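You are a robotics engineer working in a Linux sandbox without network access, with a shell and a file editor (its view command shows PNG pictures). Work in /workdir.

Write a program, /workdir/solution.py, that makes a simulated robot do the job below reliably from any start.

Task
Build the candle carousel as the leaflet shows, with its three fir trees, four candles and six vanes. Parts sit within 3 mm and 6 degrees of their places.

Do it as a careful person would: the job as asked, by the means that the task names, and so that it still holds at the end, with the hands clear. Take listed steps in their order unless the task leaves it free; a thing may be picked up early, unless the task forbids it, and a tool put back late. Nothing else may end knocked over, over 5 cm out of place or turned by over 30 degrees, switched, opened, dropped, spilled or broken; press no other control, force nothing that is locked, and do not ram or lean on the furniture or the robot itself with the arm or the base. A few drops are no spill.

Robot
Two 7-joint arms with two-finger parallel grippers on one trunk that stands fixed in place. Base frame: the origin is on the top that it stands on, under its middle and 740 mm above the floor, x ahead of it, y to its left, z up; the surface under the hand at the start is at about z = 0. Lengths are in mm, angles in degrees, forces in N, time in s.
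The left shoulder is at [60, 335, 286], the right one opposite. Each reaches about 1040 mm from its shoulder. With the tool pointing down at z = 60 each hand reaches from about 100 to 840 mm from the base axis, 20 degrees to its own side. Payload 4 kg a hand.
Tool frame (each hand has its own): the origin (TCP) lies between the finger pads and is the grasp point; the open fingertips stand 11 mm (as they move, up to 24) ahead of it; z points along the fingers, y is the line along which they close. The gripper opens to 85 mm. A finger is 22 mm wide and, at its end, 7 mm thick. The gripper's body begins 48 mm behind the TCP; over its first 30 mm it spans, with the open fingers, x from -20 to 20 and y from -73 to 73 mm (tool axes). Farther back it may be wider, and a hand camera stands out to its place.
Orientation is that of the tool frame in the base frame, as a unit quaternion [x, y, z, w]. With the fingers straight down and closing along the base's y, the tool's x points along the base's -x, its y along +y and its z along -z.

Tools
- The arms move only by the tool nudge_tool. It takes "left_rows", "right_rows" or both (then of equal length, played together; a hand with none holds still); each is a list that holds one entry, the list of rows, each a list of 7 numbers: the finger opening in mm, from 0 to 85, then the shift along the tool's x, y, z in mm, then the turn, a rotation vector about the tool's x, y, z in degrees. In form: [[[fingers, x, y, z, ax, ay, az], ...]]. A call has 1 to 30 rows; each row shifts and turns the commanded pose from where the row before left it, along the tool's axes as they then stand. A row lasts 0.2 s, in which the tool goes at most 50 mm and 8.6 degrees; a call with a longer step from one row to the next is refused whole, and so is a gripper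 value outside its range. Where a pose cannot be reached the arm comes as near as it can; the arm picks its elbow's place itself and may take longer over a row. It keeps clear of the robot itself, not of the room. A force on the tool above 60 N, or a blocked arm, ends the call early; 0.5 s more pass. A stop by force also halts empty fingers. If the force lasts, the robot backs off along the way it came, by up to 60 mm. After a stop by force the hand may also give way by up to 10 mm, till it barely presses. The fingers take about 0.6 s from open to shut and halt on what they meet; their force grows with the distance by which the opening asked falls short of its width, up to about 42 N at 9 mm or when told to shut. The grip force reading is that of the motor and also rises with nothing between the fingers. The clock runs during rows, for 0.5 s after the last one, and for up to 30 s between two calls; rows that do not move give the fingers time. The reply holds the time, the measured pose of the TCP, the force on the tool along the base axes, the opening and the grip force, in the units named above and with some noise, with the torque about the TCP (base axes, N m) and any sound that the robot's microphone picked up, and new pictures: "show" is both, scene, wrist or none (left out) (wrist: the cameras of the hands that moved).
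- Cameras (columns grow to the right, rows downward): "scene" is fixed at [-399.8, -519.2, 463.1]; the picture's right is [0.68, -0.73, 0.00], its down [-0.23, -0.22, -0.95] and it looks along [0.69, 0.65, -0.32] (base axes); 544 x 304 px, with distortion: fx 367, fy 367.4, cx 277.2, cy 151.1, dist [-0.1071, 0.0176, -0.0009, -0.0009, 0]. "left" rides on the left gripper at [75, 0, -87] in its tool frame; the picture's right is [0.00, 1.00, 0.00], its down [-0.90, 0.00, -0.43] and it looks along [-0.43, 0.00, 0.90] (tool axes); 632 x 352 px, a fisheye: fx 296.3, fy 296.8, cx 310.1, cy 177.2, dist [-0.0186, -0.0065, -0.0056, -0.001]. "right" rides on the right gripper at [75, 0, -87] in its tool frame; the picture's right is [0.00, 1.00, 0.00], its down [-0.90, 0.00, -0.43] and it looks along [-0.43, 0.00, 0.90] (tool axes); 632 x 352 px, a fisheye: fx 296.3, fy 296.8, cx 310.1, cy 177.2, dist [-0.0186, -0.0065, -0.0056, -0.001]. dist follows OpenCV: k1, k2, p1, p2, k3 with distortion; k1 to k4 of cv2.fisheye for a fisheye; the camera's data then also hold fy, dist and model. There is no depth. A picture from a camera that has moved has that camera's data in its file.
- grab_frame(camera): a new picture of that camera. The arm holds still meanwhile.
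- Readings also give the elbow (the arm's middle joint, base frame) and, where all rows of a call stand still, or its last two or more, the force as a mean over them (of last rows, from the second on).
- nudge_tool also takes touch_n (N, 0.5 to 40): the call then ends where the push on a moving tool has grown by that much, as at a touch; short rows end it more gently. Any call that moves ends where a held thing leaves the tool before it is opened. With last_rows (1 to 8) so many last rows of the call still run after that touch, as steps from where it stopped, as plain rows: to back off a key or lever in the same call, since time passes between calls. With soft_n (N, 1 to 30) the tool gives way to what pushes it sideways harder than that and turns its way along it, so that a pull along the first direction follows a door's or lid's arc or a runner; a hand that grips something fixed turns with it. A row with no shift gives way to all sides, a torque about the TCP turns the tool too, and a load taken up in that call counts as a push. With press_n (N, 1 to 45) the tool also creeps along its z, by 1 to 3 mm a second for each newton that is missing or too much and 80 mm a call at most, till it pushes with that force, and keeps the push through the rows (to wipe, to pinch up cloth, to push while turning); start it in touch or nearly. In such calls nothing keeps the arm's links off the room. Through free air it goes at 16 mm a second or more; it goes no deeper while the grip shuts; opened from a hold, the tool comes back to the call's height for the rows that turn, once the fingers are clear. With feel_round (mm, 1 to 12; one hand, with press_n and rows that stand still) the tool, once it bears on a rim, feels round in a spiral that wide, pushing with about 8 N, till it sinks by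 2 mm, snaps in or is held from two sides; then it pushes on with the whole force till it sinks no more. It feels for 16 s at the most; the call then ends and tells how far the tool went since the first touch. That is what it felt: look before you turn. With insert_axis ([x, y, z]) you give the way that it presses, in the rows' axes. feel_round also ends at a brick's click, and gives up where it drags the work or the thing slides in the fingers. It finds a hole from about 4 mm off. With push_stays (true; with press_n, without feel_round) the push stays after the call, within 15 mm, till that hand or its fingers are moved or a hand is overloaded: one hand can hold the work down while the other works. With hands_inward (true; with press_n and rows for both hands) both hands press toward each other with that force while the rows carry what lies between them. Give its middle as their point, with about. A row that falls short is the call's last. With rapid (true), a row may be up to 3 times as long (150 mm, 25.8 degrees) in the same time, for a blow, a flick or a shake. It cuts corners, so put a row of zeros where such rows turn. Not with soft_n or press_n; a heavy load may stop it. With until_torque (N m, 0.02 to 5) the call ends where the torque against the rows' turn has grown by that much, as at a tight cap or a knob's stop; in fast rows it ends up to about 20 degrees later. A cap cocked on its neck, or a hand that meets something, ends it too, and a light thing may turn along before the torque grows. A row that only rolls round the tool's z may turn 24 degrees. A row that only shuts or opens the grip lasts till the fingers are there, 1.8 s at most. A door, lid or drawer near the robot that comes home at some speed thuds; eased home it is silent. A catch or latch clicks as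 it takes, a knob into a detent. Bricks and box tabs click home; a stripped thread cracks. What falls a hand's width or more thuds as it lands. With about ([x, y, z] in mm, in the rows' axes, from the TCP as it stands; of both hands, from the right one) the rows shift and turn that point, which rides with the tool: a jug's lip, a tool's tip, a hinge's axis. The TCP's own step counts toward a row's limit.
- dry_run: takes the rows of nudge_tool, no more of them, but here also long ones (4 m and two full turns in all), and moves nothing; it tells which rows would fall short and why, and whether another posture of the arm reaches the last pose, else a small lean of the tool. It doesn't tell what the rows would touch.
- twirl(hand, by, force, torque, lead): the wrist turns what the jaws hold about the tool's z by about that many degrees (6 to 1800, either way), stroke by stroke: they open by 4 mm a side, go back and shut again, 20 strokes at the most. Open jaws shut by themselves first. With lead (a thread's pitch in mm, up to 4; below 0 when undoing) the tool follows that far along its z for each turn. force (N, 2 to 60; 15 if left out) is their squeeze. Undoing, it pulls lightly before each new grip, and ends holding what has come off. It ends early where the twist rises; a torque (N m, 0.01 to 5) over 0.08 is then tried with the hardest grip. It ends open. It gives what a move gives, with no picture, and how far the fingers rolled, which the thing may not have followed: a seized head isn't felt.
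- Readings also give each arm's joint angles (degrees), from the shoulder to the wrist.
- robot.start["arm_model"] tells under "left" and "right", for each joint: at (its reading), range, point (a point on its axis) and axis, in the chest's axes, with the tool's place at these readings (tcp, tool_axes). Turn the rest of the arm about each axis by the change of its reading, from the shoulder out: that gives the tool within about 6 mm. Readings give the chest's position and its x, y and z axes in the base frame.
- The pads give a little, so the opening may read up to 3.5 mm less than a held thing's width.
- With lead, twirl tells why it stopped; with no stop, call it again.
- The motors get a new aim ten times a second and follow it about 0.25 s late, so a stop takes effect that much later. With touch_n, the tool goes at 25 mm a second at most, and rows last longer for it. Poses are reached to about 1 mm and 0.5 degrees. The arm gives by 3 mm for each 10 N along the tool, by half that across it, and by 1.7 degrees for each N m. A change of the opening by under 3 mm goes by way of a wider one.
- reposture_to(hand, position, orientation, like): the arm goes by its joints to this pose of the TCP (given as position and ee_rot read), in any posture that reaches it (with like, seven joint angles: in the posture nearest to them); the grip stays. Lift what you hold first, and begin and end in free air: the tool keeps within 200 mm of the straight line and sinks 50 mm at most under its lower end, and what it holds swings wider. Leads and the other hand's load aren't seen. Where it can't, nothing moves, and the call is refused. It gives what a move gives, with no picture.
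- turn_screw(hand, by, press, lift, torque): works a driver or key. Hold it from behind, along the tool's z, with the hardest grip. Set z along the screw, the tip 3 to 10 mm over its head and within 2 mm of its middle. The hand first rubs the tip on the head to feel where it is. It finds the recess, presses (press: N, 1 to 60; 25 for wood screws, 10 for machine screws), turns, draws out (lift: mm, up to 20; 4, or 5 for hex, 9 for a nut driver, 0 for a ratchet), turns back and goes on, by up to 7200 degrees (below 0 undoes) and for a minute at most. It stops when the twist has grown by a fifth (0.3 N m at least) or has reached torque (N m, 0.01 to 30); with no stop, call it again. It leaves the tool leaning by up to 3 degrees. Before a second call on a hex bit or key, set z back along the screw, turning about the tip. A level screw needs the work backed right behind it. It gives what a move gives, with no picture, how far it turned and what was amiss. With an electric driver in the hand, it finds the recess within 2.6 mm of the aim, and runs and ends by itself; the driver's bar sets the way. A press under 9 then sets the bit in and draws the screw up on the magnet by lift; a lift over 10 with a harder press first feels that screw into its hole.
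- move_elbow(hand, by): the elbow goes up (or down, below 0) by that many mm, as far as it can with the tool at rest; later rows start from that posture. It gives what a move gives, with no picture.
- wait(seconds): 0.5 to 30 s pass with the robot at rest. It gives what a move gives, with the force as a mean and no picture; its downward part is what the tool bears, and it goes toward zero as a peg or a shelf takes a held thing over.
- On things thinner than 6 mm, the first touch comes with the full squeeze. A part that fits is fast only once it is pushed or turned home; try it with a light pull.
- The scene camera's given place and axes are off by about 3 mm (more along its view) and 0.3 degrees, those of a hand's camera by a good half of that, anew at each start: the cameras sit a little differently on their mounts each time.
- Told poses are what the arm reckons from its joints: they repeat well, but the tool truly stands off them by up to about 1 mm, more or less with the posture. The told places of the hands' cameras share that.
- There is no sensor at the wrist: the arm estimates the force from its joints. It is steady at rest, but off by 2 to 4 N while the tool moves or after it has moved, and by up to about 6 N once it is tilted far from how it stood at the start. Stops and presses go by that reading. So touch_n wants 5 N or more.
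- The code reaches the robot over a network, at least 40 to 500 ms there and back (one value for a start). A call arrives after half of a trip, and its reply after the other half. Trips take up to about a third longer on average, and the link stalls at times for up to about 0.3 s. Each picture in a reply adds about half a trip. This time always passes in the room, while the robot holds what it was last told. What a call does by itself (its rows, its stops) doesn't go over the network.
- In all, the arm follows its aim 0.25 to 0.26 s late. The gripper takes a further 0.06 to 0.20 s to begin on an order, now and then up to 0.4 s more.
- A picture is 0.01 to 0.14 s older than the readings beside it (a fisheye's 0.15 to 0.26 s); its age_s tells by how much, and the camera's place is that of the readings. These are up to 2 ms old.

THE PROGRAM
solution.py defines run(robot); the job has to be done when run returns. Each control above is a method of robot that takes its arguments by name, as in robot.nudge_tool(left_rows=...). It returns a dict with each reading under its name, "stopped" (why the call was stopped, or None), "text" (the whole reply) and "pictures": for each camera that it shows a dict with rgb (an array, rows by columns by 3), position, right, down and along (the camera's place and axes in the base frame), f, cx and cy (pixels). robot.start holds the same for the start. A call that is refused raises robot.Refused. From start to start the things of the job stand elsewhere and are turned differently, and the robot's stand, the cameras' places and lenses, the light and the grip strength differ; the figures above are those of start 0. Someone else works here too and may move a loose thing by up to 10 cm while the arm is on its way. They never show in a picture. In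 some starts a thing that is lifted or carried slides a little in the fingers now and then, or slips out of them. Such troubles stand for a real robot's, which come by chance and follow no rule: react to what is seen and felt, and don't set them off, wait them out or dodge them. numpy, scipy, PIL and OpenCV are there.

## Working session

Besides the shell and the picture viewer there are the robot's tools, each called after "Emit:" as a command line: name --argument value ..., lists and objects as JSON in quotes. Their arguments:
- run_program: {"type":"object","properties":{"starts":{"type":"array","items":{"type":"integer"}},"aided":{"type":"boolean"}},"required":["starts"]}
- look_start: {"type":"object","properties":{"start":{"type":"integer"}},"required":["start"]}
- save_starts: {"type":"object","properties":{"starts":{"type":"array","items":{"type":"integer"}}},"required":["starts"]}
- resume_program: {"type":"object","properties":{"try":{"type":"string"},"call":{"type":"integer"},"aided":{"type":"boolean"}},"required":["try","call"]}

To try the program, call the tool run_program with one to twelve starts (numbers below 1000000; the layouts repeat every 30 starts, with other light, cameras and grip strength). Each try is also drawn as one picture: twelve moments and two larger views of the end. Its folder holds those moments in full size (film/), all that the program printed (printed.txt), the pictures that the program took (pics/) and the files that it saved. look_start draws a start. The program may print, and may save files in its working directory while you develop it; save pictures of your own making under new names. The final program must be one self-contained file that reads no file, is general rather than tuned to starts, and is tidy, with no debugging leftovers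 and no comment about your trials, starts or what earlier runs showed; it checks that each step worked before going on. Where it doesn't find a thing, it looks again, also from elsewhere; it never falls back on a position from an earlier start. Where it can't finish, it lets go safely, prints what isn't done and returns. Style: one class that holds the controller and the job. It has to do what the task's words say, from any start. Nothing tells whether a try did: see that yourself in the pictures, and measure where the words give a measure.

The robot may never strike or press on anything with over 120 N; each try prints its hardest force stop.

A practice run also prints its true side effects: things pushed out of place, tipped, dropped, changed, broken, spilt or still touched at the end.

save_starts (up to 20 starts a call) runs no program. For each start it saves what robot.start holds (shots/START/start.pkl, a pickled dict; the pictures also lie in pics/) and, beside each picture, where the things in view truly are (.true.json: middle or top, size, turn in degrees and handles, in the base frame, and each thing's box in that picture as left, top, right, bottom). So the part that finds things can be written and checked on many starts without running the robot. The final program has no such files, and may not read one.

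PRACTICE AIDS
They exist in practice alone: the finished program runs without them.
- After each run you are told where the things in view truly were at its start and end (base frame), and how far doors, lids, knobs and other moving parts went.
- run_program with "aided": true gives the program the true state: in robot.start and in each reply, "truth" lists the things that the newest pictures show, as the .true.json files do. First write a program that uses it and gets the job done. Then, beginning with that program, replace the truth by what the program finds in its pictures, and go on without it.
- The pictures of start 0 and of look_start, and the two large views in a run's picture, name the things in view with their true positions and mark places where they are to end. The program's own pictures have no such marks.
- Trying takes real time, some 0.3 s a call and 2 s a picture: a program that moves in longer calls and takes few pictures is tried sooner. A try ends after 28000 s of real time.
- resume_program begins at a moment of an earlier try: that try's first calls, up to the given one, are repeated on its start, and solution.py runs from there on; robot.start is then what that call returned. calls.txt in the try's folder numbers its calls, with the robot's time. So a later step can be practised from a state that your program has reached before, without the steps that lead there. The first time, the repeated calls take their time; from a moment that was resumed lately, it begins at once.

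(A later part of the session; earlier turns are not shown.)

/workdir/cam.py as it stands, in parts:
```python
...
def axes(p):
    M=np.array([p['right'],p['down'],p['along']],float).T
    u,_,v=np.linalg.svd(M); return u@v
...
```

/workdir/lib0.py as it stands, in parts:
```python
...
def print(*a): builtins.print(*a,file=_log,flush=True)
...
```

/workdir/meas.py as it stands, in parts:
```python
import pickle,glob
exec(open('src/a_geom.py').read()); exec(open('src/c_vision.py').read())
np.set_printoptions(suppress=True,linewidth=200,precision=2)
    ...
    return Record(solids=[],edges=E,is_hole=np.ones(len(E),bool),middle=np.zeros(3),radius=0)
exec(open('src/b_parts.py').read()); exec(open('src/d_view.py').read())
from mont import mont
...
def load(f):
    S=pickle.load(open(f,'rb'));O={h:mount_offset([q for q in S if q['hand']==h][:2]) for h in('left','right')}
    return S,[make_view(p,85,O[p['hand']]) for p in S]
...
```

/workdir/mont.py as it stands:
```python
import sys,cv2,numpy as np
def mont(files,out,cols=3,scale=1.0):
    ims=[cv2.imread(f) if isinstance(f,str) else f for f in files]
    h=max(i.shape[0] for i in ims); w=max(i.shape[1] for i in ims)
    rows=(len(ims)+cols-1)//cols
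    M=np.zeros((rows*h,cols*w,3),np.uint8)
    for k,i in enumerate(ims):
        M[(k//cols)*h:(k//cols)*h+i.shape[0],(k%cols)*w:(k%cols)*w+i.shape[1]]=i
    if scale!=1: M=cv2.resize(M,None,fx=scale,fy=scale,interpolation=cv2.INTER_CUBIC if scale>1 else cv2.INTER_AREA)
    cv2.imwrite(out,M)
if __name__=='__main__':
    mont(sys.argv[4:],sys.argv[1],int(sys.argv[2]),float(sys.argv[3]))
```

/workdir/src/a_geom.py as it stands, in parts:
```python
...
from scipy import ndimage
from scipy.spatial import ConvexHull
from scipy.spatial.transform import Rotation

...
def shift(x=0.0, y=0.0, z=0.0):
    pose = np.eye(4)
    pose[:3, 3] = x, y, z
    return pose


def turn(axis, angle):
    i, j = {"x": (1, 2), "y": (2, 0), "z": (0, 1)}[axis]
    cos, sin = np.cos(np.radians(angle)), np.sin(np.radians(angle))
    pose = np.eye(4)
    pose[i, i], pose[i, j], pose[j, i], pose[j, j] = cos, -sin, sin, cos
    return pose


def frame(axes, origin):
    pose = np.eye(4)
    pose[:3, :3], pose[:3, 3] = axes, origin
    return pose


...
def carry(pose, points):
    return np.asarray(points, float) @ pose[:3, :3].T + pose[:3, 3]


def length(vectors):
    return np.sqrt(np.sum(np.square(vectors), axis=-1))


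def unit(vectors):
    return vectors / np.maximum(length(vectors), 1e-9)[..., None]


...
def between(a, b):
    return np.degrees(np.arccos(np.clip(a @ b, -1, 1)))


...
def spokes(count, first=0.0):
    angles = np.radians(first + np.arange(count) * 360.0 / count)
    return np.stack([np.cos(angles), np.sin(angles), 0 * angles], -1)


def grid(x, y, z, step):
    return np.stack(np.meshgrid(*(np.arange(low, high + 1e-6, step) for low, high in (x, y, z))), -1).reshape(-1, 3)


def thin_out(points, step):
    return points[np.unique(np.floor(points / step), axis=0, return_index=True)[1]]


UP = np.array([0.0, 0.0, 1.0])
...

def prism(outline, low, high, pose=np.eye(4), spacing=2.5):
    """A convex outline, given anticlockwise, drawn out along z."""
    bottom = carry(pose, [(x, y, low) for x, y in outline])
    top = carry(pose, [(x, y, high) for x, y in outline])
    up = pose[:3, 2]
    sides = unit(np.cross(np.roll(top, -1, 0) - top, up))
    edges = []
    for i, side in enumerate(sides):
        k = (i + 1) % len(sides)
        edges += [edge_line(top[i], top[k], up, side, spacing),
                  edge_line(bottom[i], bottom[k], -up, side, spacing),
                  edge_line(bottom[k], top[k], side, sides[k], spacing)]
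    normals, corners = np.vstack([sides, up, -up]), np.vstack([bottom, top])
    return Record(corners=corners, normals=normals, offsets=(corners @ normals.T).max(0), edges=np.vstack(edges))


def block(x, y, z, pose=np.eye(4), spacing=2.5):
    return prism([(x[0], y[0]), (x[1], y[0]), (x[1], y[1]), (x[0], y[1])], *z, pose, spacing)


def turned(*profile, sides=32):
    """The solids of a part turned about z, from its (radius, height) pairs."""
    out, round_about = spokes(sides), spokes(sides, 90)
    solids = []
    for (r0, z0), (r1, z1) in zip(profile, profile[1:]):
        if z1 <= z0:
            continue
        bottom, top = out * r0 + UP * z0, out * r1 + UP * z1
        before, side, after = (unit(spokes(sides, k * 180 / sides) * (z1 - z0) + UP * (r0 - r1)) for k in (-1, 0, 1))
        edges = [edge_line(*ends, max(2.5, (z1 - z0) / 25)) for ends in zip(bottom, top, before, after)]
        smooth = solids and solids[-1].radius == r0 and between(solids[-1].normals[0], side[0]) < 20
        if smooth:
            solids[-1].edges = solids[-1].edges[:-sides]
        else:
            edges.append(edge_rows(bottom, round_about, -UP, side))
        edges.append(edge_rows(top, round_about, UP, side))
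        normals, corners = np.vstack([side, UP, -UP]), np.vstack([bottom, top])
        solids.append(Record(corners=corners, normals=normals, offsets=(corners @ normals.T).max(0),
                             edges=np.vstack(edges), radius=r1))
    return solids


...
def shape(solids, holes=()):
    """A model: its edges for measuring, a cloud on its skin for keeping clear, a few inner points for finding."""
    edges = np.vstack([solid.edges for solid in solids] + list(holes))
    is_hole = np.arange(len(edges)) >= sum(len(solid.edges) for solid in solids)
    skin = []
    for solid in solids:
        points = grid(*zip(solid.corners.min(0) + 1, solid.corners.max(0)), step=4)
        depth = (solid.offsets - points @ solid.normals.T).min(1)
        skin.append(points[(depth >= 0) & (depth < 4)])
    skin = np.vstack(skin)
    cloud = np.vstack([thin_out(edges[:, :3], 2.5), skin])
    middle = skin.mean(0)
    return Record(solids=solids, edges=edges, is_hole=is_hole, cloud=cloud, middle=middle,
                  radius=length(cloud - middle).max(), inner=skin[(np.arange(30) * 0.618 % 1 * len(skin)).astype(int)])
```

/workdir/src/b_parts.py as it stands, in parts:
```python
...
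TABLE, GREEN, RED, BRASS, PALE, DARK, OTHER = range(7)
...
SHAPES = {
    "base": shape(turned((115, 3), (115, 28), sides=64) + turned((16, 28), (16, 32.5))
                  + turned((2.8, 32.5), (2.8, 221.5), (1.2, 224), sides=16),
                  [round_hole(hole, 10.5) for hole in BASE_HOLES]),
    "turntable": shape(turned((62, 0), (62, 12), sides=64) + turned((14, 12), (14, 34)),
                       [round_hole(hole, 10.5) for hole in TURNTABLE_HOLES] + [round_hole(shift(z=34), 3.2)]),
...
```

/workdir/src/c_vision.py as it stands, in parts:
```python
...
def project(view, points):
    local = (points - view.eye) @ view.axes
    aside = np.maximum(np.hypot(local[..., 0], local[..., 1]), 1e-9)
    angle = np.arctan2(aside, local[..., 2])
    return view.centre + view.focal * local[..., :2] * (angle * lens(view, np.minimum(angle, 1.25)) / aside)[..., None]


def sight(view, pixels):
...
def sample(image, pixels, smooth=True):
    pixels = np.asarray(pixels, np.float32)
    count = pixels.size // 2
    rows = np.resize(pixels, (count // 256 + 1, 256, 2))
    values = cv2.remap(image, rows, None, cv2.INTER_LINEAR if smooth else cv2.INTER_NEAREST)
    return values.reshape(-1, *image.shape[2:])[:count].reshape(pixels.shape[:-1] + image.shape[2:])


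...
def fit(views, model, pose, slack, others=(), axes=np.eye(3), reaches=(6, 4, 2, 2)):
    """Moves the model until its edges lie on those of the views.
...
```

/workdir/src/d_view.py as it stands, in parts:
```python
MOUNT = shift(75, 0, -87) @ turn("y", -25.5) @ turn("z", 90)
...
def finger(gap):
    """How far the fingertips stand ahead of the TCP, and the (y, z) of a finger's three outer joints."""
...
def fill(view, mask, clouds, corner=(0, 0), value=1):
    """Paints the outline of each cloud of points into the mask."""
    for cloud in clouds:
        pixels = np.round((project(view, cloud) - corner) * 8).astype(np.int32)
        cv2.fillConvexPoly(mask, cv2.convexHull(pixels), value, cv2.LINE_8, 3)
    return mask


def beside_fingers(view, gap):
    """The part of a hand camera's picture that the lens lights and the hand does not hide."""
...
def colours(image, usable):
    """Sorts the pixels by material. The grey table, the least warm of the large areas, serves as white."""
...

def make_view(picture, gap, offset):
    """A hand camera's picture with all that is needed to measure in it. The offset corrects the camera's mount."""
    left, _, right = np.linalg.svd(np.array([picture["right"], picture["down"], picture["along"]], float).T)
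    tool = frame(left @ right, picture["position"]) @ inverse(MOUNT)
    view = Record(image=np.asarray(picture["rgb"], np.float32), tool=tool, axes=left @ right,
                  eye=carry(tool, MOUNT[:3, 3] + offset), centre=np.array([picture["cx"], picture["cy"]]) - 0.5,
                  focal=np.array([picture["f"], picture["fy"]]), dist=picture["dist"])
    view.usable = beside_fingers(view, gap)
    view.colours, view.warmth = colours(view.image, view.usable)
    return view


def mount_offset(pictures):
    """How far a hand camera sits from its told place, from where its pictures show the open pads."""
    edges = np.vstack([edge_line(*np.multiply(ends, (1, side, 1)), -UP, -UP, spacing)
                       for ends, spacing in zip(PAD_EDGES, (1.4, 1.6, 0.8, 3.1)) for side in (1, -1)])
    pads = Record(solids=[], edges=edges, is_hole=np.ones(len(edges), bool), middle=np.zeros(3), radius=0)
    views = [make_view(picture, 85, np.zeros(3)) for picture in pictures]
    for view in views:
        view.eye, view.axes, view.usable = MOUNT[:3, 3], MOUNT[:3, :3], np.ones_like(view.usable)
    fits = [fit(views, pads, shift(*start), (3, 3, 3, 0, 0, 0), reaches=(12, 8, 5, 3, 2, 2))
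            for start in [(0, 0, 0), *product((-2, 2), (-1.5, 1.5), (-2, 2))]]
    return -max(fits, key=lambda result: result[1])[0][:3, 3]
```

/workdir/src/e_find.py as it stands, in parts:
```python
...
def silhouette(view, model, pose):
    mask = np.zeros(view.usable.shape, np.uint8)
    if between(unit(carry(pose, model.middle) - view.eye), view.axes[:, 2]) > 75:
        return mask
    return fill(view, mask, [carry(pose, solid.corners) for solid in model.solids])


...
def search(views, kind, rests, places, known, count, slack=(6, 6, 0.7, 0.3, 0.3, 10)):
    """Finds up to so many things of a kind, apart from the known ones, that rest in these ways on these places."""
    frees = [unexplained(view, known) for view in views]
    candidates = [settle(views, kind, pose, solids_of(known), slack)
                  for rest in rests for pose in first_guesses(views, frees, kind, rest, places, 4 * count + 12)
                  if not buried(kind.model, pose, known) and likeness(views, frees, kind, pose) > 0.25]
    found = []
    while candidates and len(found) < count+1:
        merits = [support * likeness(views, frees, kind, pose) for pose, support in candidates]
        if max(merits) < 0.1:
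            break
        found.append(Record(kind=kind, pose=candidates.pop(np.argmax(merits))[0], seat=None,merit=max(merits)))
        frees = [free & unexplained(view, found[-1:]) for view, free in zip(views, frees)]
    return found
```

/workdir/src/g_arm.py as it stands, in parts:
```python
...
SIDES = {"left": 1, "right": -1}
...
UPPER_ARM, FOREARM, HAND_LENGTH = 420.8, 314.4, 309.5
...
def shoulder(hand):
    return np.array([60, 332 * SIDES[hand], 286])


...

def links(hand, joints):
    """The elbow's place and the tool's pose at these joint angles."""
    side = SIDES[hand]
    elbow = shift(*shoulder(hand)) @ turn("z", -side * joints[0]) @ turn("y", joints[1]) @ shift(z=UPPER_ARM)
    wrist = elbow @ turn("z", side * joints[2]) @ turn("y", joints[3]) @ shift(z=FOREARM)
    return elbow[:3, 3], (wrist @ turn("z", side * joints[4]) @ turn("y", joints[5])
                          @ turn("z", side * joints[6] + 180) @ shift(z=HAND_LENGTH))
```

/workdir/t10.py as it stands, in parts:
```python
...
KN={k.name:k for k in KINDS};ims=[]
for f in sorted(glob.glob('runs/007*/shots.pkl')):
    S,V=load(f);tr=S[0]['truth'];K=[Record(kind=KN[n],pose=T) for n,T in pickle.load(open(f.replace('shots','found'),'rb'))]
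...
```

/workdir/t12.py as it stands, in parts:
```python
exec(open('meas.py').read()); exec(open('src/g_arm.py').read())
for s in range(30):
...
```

View /workdir/v/a.png

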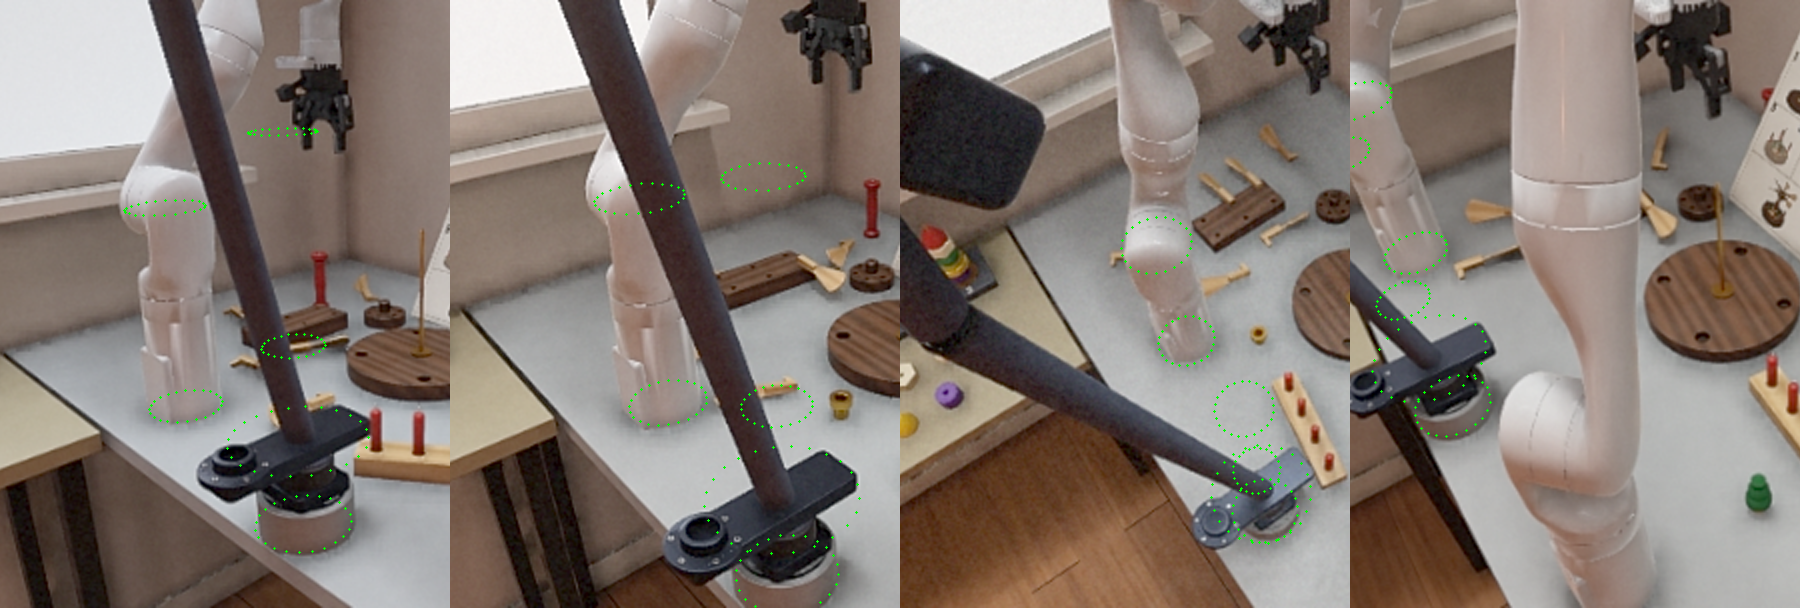

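```bash
cd /workdir; cat > src/f_room.py <<'E'
# ---------------------------------------------------------------- the room

LEAFLET = shape([prism([(0, 0), (182, 0), (160, 290)], -210, 210, turn("x", 90), spacing=12)])
ROBOT_FEET = [block((-130, 75), (-52, 52), (0, 115)), block((-300, 20), (-25, 25), (0, 800)),
              *(prism(spokes(16)[:, :2] * radius, low, high, shift(60, y))
                for y in (-330, 330) for radius, low, high in ((50, 0, 240), (78, 225, 345)))]


def walls(back, side):
    """The table, the walls of its corner, and the sill and frame of the window in the side wall."""
    far = 2000
    return [block(*extent, spacing=far) for extent in (
        ((-far, far), (-far, far), (-far, 0)), ((back, far), (-far, far), (0, far)), ((-far, far), (side, far), (0, far)),
        ((-far, back - 300), (side - 95, far), (200, 260)), ((-far, back - 340), (side - 42, far), (250, far)))]


def warmer_beyond(views, places, direction):
    """From 0 to 1 for each place: how clearly the grey table gives way to something warmer there. Unseen is nan."""
    probes = places[..., None, :] + np.array([-12, -8, -4, 4, 8, 12])[:, None] * direction
    total, weights = 0, 0
    for view in views:
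        pixels = project(view, probes)
        warmth = sample(view.warmth, pixels)
        weight = sample(view.usable, pixels, False).min(-1) / length(places - view.eye) ** 4
        total = total + weight * np.tanh((warmth[..., 3:].mean(-1) - warmth[..., :3].mean(-1)) / 0.07)
        weights = weights + weight
    return total / np.where(weights > 0, weights, np.nan)


def find_wall(views, axis, across, along):
    """Where the foot of the wall runs that bounds this axis; None if the views show no such wall."""
    offsets = np.arange(*across, 3.0)
    places = offsets[:, None, None] * np.eye(3)[axis] + np.arange(*along, 10.0)[:, None] * np.eye(3)[1 - axis]
    steps = warmer_beyond(views, places, np.eye(3)[axis])
    merits = np.nansum(steps, 1) / (np.isfinite(steps).sum(1) + 10)
    return offsets[merits.argmax()] if merits.max() > 0.45 else None


def find_leaflets(views, back, side):
    """The poses of the leaflets that stand along the back wall."""
    xs, ys = np.arange(back - 320, back - 100, 3.0), np.arange(side - 1800, side, 6.0)
    places = xs[:, None, None] * np.eye(3)[0] + ys[:, None] * np.eye(3)[1]
    merits = ndimage.uniform_filter1d(np.nan_to_num(warmer_beyond(views, places, np.eye(3)[0])), 70, mode="constant")
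    poses = []
    while merits.max() > 0.5:
        row, column = np.unravel_index(merits.argmax(), merits.shape)
        poses.append(fit(views, LEAFLET, shift(xs[row], ys[column]), (2, 15, 0, 0, 0, 1), reaches=(10, 8, 6, 4))[0])
        merits[:, np.abs(ys - ys[column]) < 400] = 0
    return poses


def find_clutter(views, places, known):
    """Pillars over the patches of table that no view shows bare, apart from the known models."""
    seen, bare = np.zeros(len(places), int), np.zeros(len(places), bool)
    for view in views:
        level = np.log(cv2.GaussianBlur(view.image, (0, 0), 1) + 25)
        plain = cv2.morphologyEx(level, cv2.MORPH_GRADIENT, np.ones((7, 7), np.uint8)).max(2) < 0.4
        covered = 1 - view.usable
        for model, pose in known:
            covered |= silhouette(view, model, pose)
        pixels = project(view, places)
        shown = sample(1 - cv2.dilate(covered, np.ones((15, 15), np.uint8)), pixels, False) > 0
        seen += shown
        bare |= shown & (sample((plain & (view.colours == TABLE)).astype(np.uint8), pixels, False) > 0)
    cells, counts = np.unique(np.floor(places[(seen > 1) & ~bare, :2] / 18), axis=0, return_counts=True)
    return cells[counts > 12] * 18 + 9


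E
sed -i 's/len(found) < count+1/len(found) < count/; s/seat=None,merit/seat=None, merit/' src/e_find.py
cat > t13.py <<'E'
exec(open('meas.py').read())
ims=[]
for f in sorted(glob.glob('runs/007*/shots.pkl')):
    S,V=load(f);F=pickle.load(open(f.replace('shots','found'),'rb'))
    s=find_wall(V,1,(350,1400),(100,690));b=find_wall(V,0,(600,900),(s-1200,s));L=find_leaflets(V,b,s)
    print(f[14:16],s,b,[(round(b-l[0,3]),round(s-l[1,3])) for l in L])
    P=grid((0,b-20),(s-1400,s-20),(0,0),3)
    C=find_clutter(V,P,[(SHAPES[n],T) for n,T in F]+[(LEAFLET,l) for l in L])
    ys,xs=np.arange(s,s-1400,-3),np.arange(760,-20,-3);G=np.stack(np.broadcast_arrays(xs[:,None],ys[None],0),-1).astype(float)
    im=np.zeros(G.shape,np.uint8);best=np.full(G.shape[:2],1e9)
    for v in V:
        u=project(v,G);d=np.where(sample(v.usable,u,False)>0,length(G-v.eye),2e9);m=d<best;best[m]=d[m];im[m]=sample(v.image,u)[m][:,::-1]
    for c in C: cv2.circle(im,(int((s-c[1])/3),int((760-c[0])/3)),1,(255,0,255),-1)
    ims.append(im)
mont(ims,'v/a.png',4)
E
python3 t13.py
```

```text
0/ 743.0 753.0 [(205, 598), (202, 1469)]
10 545.0 750.0 [(203, 599), (191, 1474)]
12 542.0 750.0 [(201, 597), (189, 1473)]
16 845.0 750.0 [(201, 600), (191, 1474)]
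18 1046.0 747.0 [(201, 599), (189, 1473)]
21 695.0 696.0 [(192, 587), (188, 1474)]
24 548.0 750.0 [(201, 601), (192, 1475)]
26 1142.0 747.0 [(204, 582), (189, 1468)]
29 695.0 696.0 [(195, 610), (191, 1474)]
5/ 944.0 750.0 [(191, 1471), (203, 598)]
8/ 542.0 750.0 [(202, 597), (190, 1473)]
9/ 692.0 750.0 [(204, 597), (188, 1472)]
```

View /workdir/v/a.png

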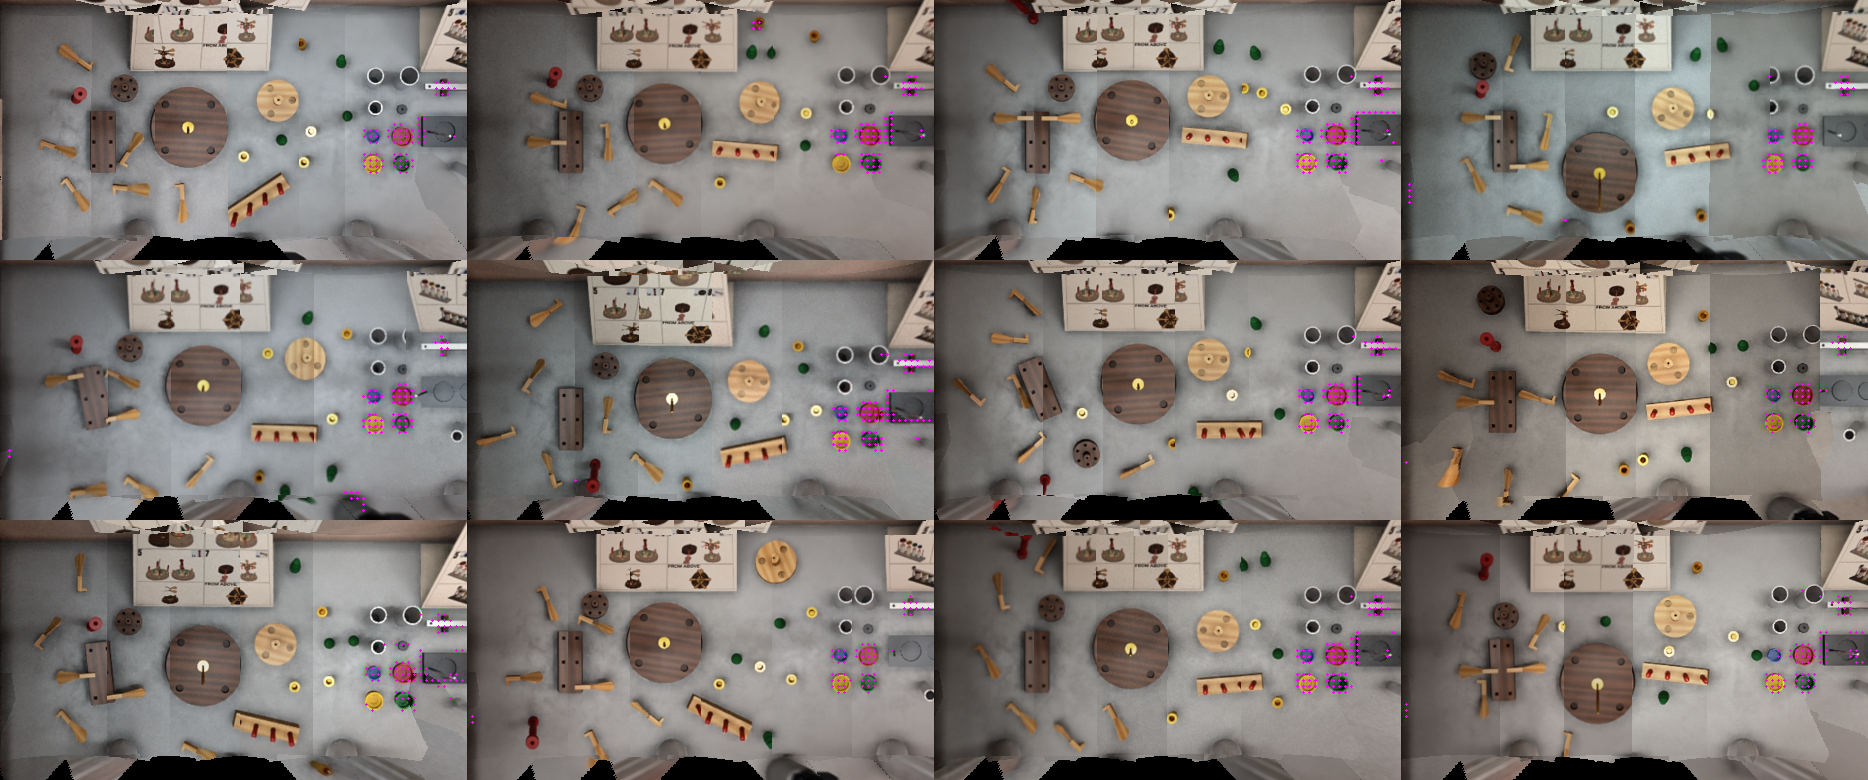

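```bash
cd /workdir; python3 - <<'E'
s=open('src/f_room.py').read()
s=s[:s.index('def find_clutter')]
a=s.index('def walls');b=s.index('def warmer_beyond')
s=s[:a]+'''def surroundings(back, side):
    """The table, the walls at its corner, the window's sill and frame, and the kit of the next workplace."""
    far = 2000
    return [block(*extent, spacing=far) for extent in (
        ((-far, far), (-far, far), (-far, 0)),
        ((back, far), (-far, far), (0, far)), ((-far, far), (side, far), (0, far)),
        ((-far, back - 300), (side - 95, far), (200, 260)), ((-far, back - 340), (side - 42, far), (250, far)),
        ((back - 620, back - 185), (-far, side - WORKPLACE), (0, 140)))]


'''+s[b:]
s=s.replace('LEAFLET = ','WORKPLACE = 1085\nLEAFLET = ',1)
open('src/f_room.py','w').write(s)

s=open('src/a_geom.py').read()
s=s.replace('from scipy.spatial import ConvexHull\n','from scipy.spatial.distance import cdist\n')
s=s.replace('''def prism(''','''def convex(corners, normals, edges, **more):
    """Besides its faces, a solid has planes that touch its corners, so that they tell distances well."""
    planes = np.vstack([normals, unit(np.array([way for way in product((-1, 0, 1), repeat=3) if any(way)]))])
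    limits = (corners @ planes.T).max(0)
    return Record(corners=corners, normals=normals, offsets=limits[:len(normals)], planes=planes, limits=limits,
                  edges=np.vstack(edges), **more)


def clearance(balls, solid):
    """The least distance between a solid and some balls, each given as x, y, z and radius."""
    return ((balls[:, :3] @ solid.planes.T - solid.limits).max(1) - balls[:, 3]).min()


def prism(''',1)
s=s.replace('''    normals, corners = np.vstack([sides, up, -up]), np.vstack([bottom, top])
    return Record(corners=corners, normals=normals, offsets=(corners @ normals.T).max(0), edges=np.vstack(edges))
''','''    return convex(np.vstack([bottom, top]), np.vstack([sides, up, -up]), edges)
''')
s=s.replace('''        normals, corners = np.vstack([side, UP, -UP]), np.vstack([bottom, top])
        solids.append(Record(corners=corners, normals=normals, offsets=(corners @ normals.T).max(0),
                             edges=np.vstack(edges), radius=r1))
''','''        solids.append(convex(np.vstack([bottom, top]), np.vstack([side, UP, -UP]), edges, radius=r1))
''')
s=s.replace('''def length(''','''def carry_balls(pose, balls):
    return np.column_stack([carry(pose, balls[:, :3]), balls[:, 3]])


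def as_balls(points, radius):
    return np.column_stack([points, np.full(len(points), radius)])


def length(''',1)
s=s.replace('''cloud=cloud, middle=middle,
                  radius=length(cloud - middle).max(), inner''','''cloud=cloud, middle=middle,
                  radius=length(cloud - middle).max(), balls=as_balls(thin_out(cloud, 10), 2),
                  inner''')
open('src/a_geom.py','w').write(s)

s=open('src/g_arm.py').read()
s=s.replace('332 * SIDES','330 * SIDES')
s=s[:s.index('def links')]+'''def links(hand, joints):
    """The elbow's place and the tool's pose at these joint angles."""
    side = SIDES[hand]
    elbow = shift(*shoulder(hand)) @ turn("z", -side * joints[0]) @ turn("y", joints[1]) @ shift(z=UPPER_ARM)
    wrist = elbow @ turn("z", side * joints[2]) @ turn("y", joints[3]) @ shift(z=FOREARM)
    return elbow[:3, 3], (wrist @ turn("z", side * joints[4]) @ turn("y", joints[5])
                          @ turn("z", side * joints[6] + 180) @ shift(z=HAND_LENGTH))


def arm_balls(hand, joints):
    """Balls that cover the arm from above the shoulder to the wrist."""
    elbow, tool = links(hand, joints)
    upper, fore = np.linspace(shoulder(hand), elbow, 11)[4:], np.linspace(elbow, carry(tool, -HAND_LENGTH * UP), 8)
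    return np.vstack([as_balls(upper, 60), as_balls(fore[1:], 58), as_balls([elbow], 76)])


@lru_cache(None)
def hand_balls(gap):
    """Balls that cover the gripper, its camera and the last link, in the tool frame."""
    tip, (inner, outer, crank) = finger(gap)
    half = gap / 2
    pad = [(x, half + 4, tip - 4, 4) for x in (-7, 0, 7)]
    pad += [(x, half + 6, tip - back, 6) for x in (-5, 5) for back in (11, 19, 27, 35)]
    levers = [(x, y, z, 8) for y, z in np.linspace(inner, (13, -77), 5)[:3] for x in (-12, 0, 12)]
    levers += [(x, y, z, 9) for y, z in [(inner + outer) / 2, *np.linspace(outer, crank, 3)] for x in (-5, 5)]
    side = np.array(pad + levers + [(0, 20, -68, 20), (56, 24, -154, 28)])
    middle = [(0, 0, -68, 20), (0, 0, -105, 38), (-42, 0, -92, 18), (-42, 0, -112, 18), (82, 0, -99, 22),
              (55, 0, -120, 12), *((0, 0, -back, 45) for back in range(150, 271, 30))]
    return np.vstack([side, side * (1, -1, 1, 1), middle])


def swept(balls, way, step=15):
    """The balls at places along a straight way, closer together at its beginning."""
    shares = np.linspace(0, 1, int(length(way) / step) + 2) ** 1.5
    return np.vstack([balls + (*way * share, 0) for share in shares])


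def gap_between(first, second):
    return (cdist(first[:, :3], second[:, :3]) - first[:, 3:] - second[:, 3]).min()


'''
open('src/g_arm.py','w').write(s)

s=open('src/d_view.py').read()
a=s.index('def make_view');b=s.index('def mount_offset')
s=s[:a]+'''def make_view(picture, position, gap, offset, balls=np.zeros((0, 4))):
    """A hand camera's picture with all that is needed to measure in it, taken with the TCP at this position.

    The offset corrects the camera's mount, and the balls cover what else of the robot may be in sight.
    """
    left, _, right = np.linalg.svd(np.array([picture["right"], picture["down"], picture["along"]], float).T)
    tool = frame(left @ right @ MOUNT[:3, :3].T, position)
    view = Record(image=np.asarray(picture["rgb"], np.float32), tool=tool, axes=left @ right,
                  eye=carry(tool, MOUNT[:3, 3] + offset), centre=np.array([picture["cx"], picture["cy"]]) - 0.5,
                  focal=np.array([picture["f"], picture["fy"]]), dist=picture["dist"])
    view.usable = beside_fingers(view, gap)
    for ball in balls:
        ray = unit(ball[:3] - view.eye)
        if between(ray, view.axes[:, 2]) < 75:
            rim = unit(np.cross(spokes(12) @ view.axes.T, ray))
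            fill(view, view.usable, [ball[:3] + (ball[3] + 2) * rim], value=0)
    view.colours, view.warmth = colours(view.image, view.usable)
    return view


'''+s[b:]
s=s.replace('def mount_offset(pictures)','def mount_offset(picture)').replace('where its pictures show','where its picture shows')
s=s.replace('''    views = [make_view(picture, 85, np.zeros(3)) for picture in pictures]
    for view in views:
        view.eye, view.axes, view.usable = MOUNT[:3, 3], MOUNT[:3, :3], np.ones_like(view.usable)
    fits = [fit(views,''','''    view = make_view(picture, np.zeros(3), 85, np.zeros(3))
    view.eye, view.axes, view.usable = MOUNT[:3, 3], MOUNT[:3, :3], np.ones_like(view.usable)
    fits = [fit([view],''')
open('src/d_view.py','w').write(s)
E
python3 - <<'E'
import json,glob
t=json.load(open(glob.glob('/workdir/shots/0/*/*scene.true.json')[0] if glob.glob('/workdir/shots/0/*/*scene.true.json') else glob.glob('/workdir/shots/0/*scene*.true.json')[0]))
print(type(t), list(t.keys()) if isinstance(t,dict) else len(t)); print(json.dumps(t)[:900])
E
cat runs/006_start13/log.txt | cut -c1-200 | grep -n -i -B3 -A1 "left the" | head -20; cat runs/006_start13/calls.txt | head -40 | cut -c1-120
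```

```text
<class 'dict'> ['time_s', 'things']
{"time_s": 0.0, "things": [{"name": "carousel base", "centre": [380.0, 181.0, 112.0], "size": [230.0, 230.0, 224.0], "yaw": -90.0, "tilt": 0, "foot_top_z": [0.0, 224.0], "box": [248, 115, 323, 201]}, {"name": "carousel turntable", "centre": [457.0, -91.0, 17.0], "size": [124.0, 124.0, 34.0], "yaw": -87.0, "tilt": 0, "foot_top_z": [0.0, 34.0], "box": [354, 191, 370, 213]}, {"name": "wooden fir tree", "centre": [569.0, -281.0, 35.0], "size": [32.0, 32.0, 69.0], "yaw": -174.0, "tilt": 0, "foot_top_z": [0.0, 69.0], "box": [452, 187, 466, 212]}, {"name": "wooden fir tree", "centre": [414.0, -299.0, 35.0], "size": [32.0, 32.0, 69.0], "yaw": 0.0, "tilt": 0, "foot_top_z": [0.0, 69.0], "box": [438, 210, 453, 238]}, {"name": "wooden fir tree", "centre": [343.0, -102.0, 35.0], "size": [32.0, 32.0, 69.0], "yaw": -3.0, "tilt": 0, "foot_top_z": [0.0, 69.0], "box": [353, 195, 366, 221]}, {"name": "bras
67-go right [400. -30. 350.] err [-0.1  0.3 -0.2] 0.11 F [-0.6, 0.0, 0.2] gap 28.1 J [37.7, 19.7, -5.5, 74.6, 1.9, 85.8, -43.0] None rows 5 dt 1.6 sim 1.6
68-go left [400.   24.2 340.2] err [-0.4 -0.9  0.9] 0.04 F [0.4, 0.1, 2.6] gap 37.8 J [-3.3, 16.0, -9.6, 117.8, -72.3, 66.9, -51.2] None rows 6 dt 1.2 sim 2.1
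69-go right [400. -30. 350.] err [-0.7  0.4 -4.7] 1.08 F [-1.0, 0.5, -19.9] gap 29.6 J [15.0, 9.1, -6.3, 99.3, -34.7, 63.0, -7.1] None rows 6 dt 1.5 sim 2.1
70:go right [ 464. -162.  350.] err [-32.3  73.5   9.8] 20.06 F [0.7, 1.6, -1.1] gap 0.0 J [16.9, 11.0, -4.1, 87.8, -18.2, 73.5, -17.0] stopped in row 4 (right hand): the held thing left the tool; the co
71-go right [ 464. -162.   65.] err [-2.6  0.9 -3.4] 0.69 F [0.6, -1.1, 0.8] gap 0.0 J [24.1, 36.5, 2.2, 107.0, -2.2, 37.0, -20.1] None rows 7 dt 1.8 sim 3.0
1 14.8 s reposture_to
2 29.8 s reposture_to
3 31.1 s nudge_tool
4 32.7 s nudge_tool
5 32.9 s grab_frame
6 34.6 s nudge_tool
7 34.8 s grab_frame
8 36.0 s nudge_tool
9 36.1 s grab_frame
10 38.3 s nudge_tool
11 38.4 s grab_frame
12 41.1 s nudge_tool
13 41.3 s grab_frame
14 43.4 s nudge_tool
15 43.6 s grab_frame
16 45.7 s nudge_tool
17 45.9 s grab_frame
18 48.0 s nudge_tool
19 48.1 s grab_frame
20 49.9 s nudge_tool
21 50.0 s grab_frame
22 53.2 s nudge_tool
23 58.0 s reposture_to
24 63.9 s reposture_to
25 65.3 s nudge_tool
26 65.5 s grab_frame
27 67.0 s nudge_tool
28 68.3 s nudge_tool
29 70.1 s nudge_tool
30 72.9 s nudge_tool
31 73.1 s grab_frame
32 75.6 s nudge_tool
33 75.7 s grab_frame
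34 77.6 s nudge_tool
35 77.8 s grab_frame
36 80.3 s nudge_tool
37 82.0 s nudge_tool
38 84.4 s nudge_tool
39 85.7 s nudge_tool
40 87.3 s nudge_tool
```

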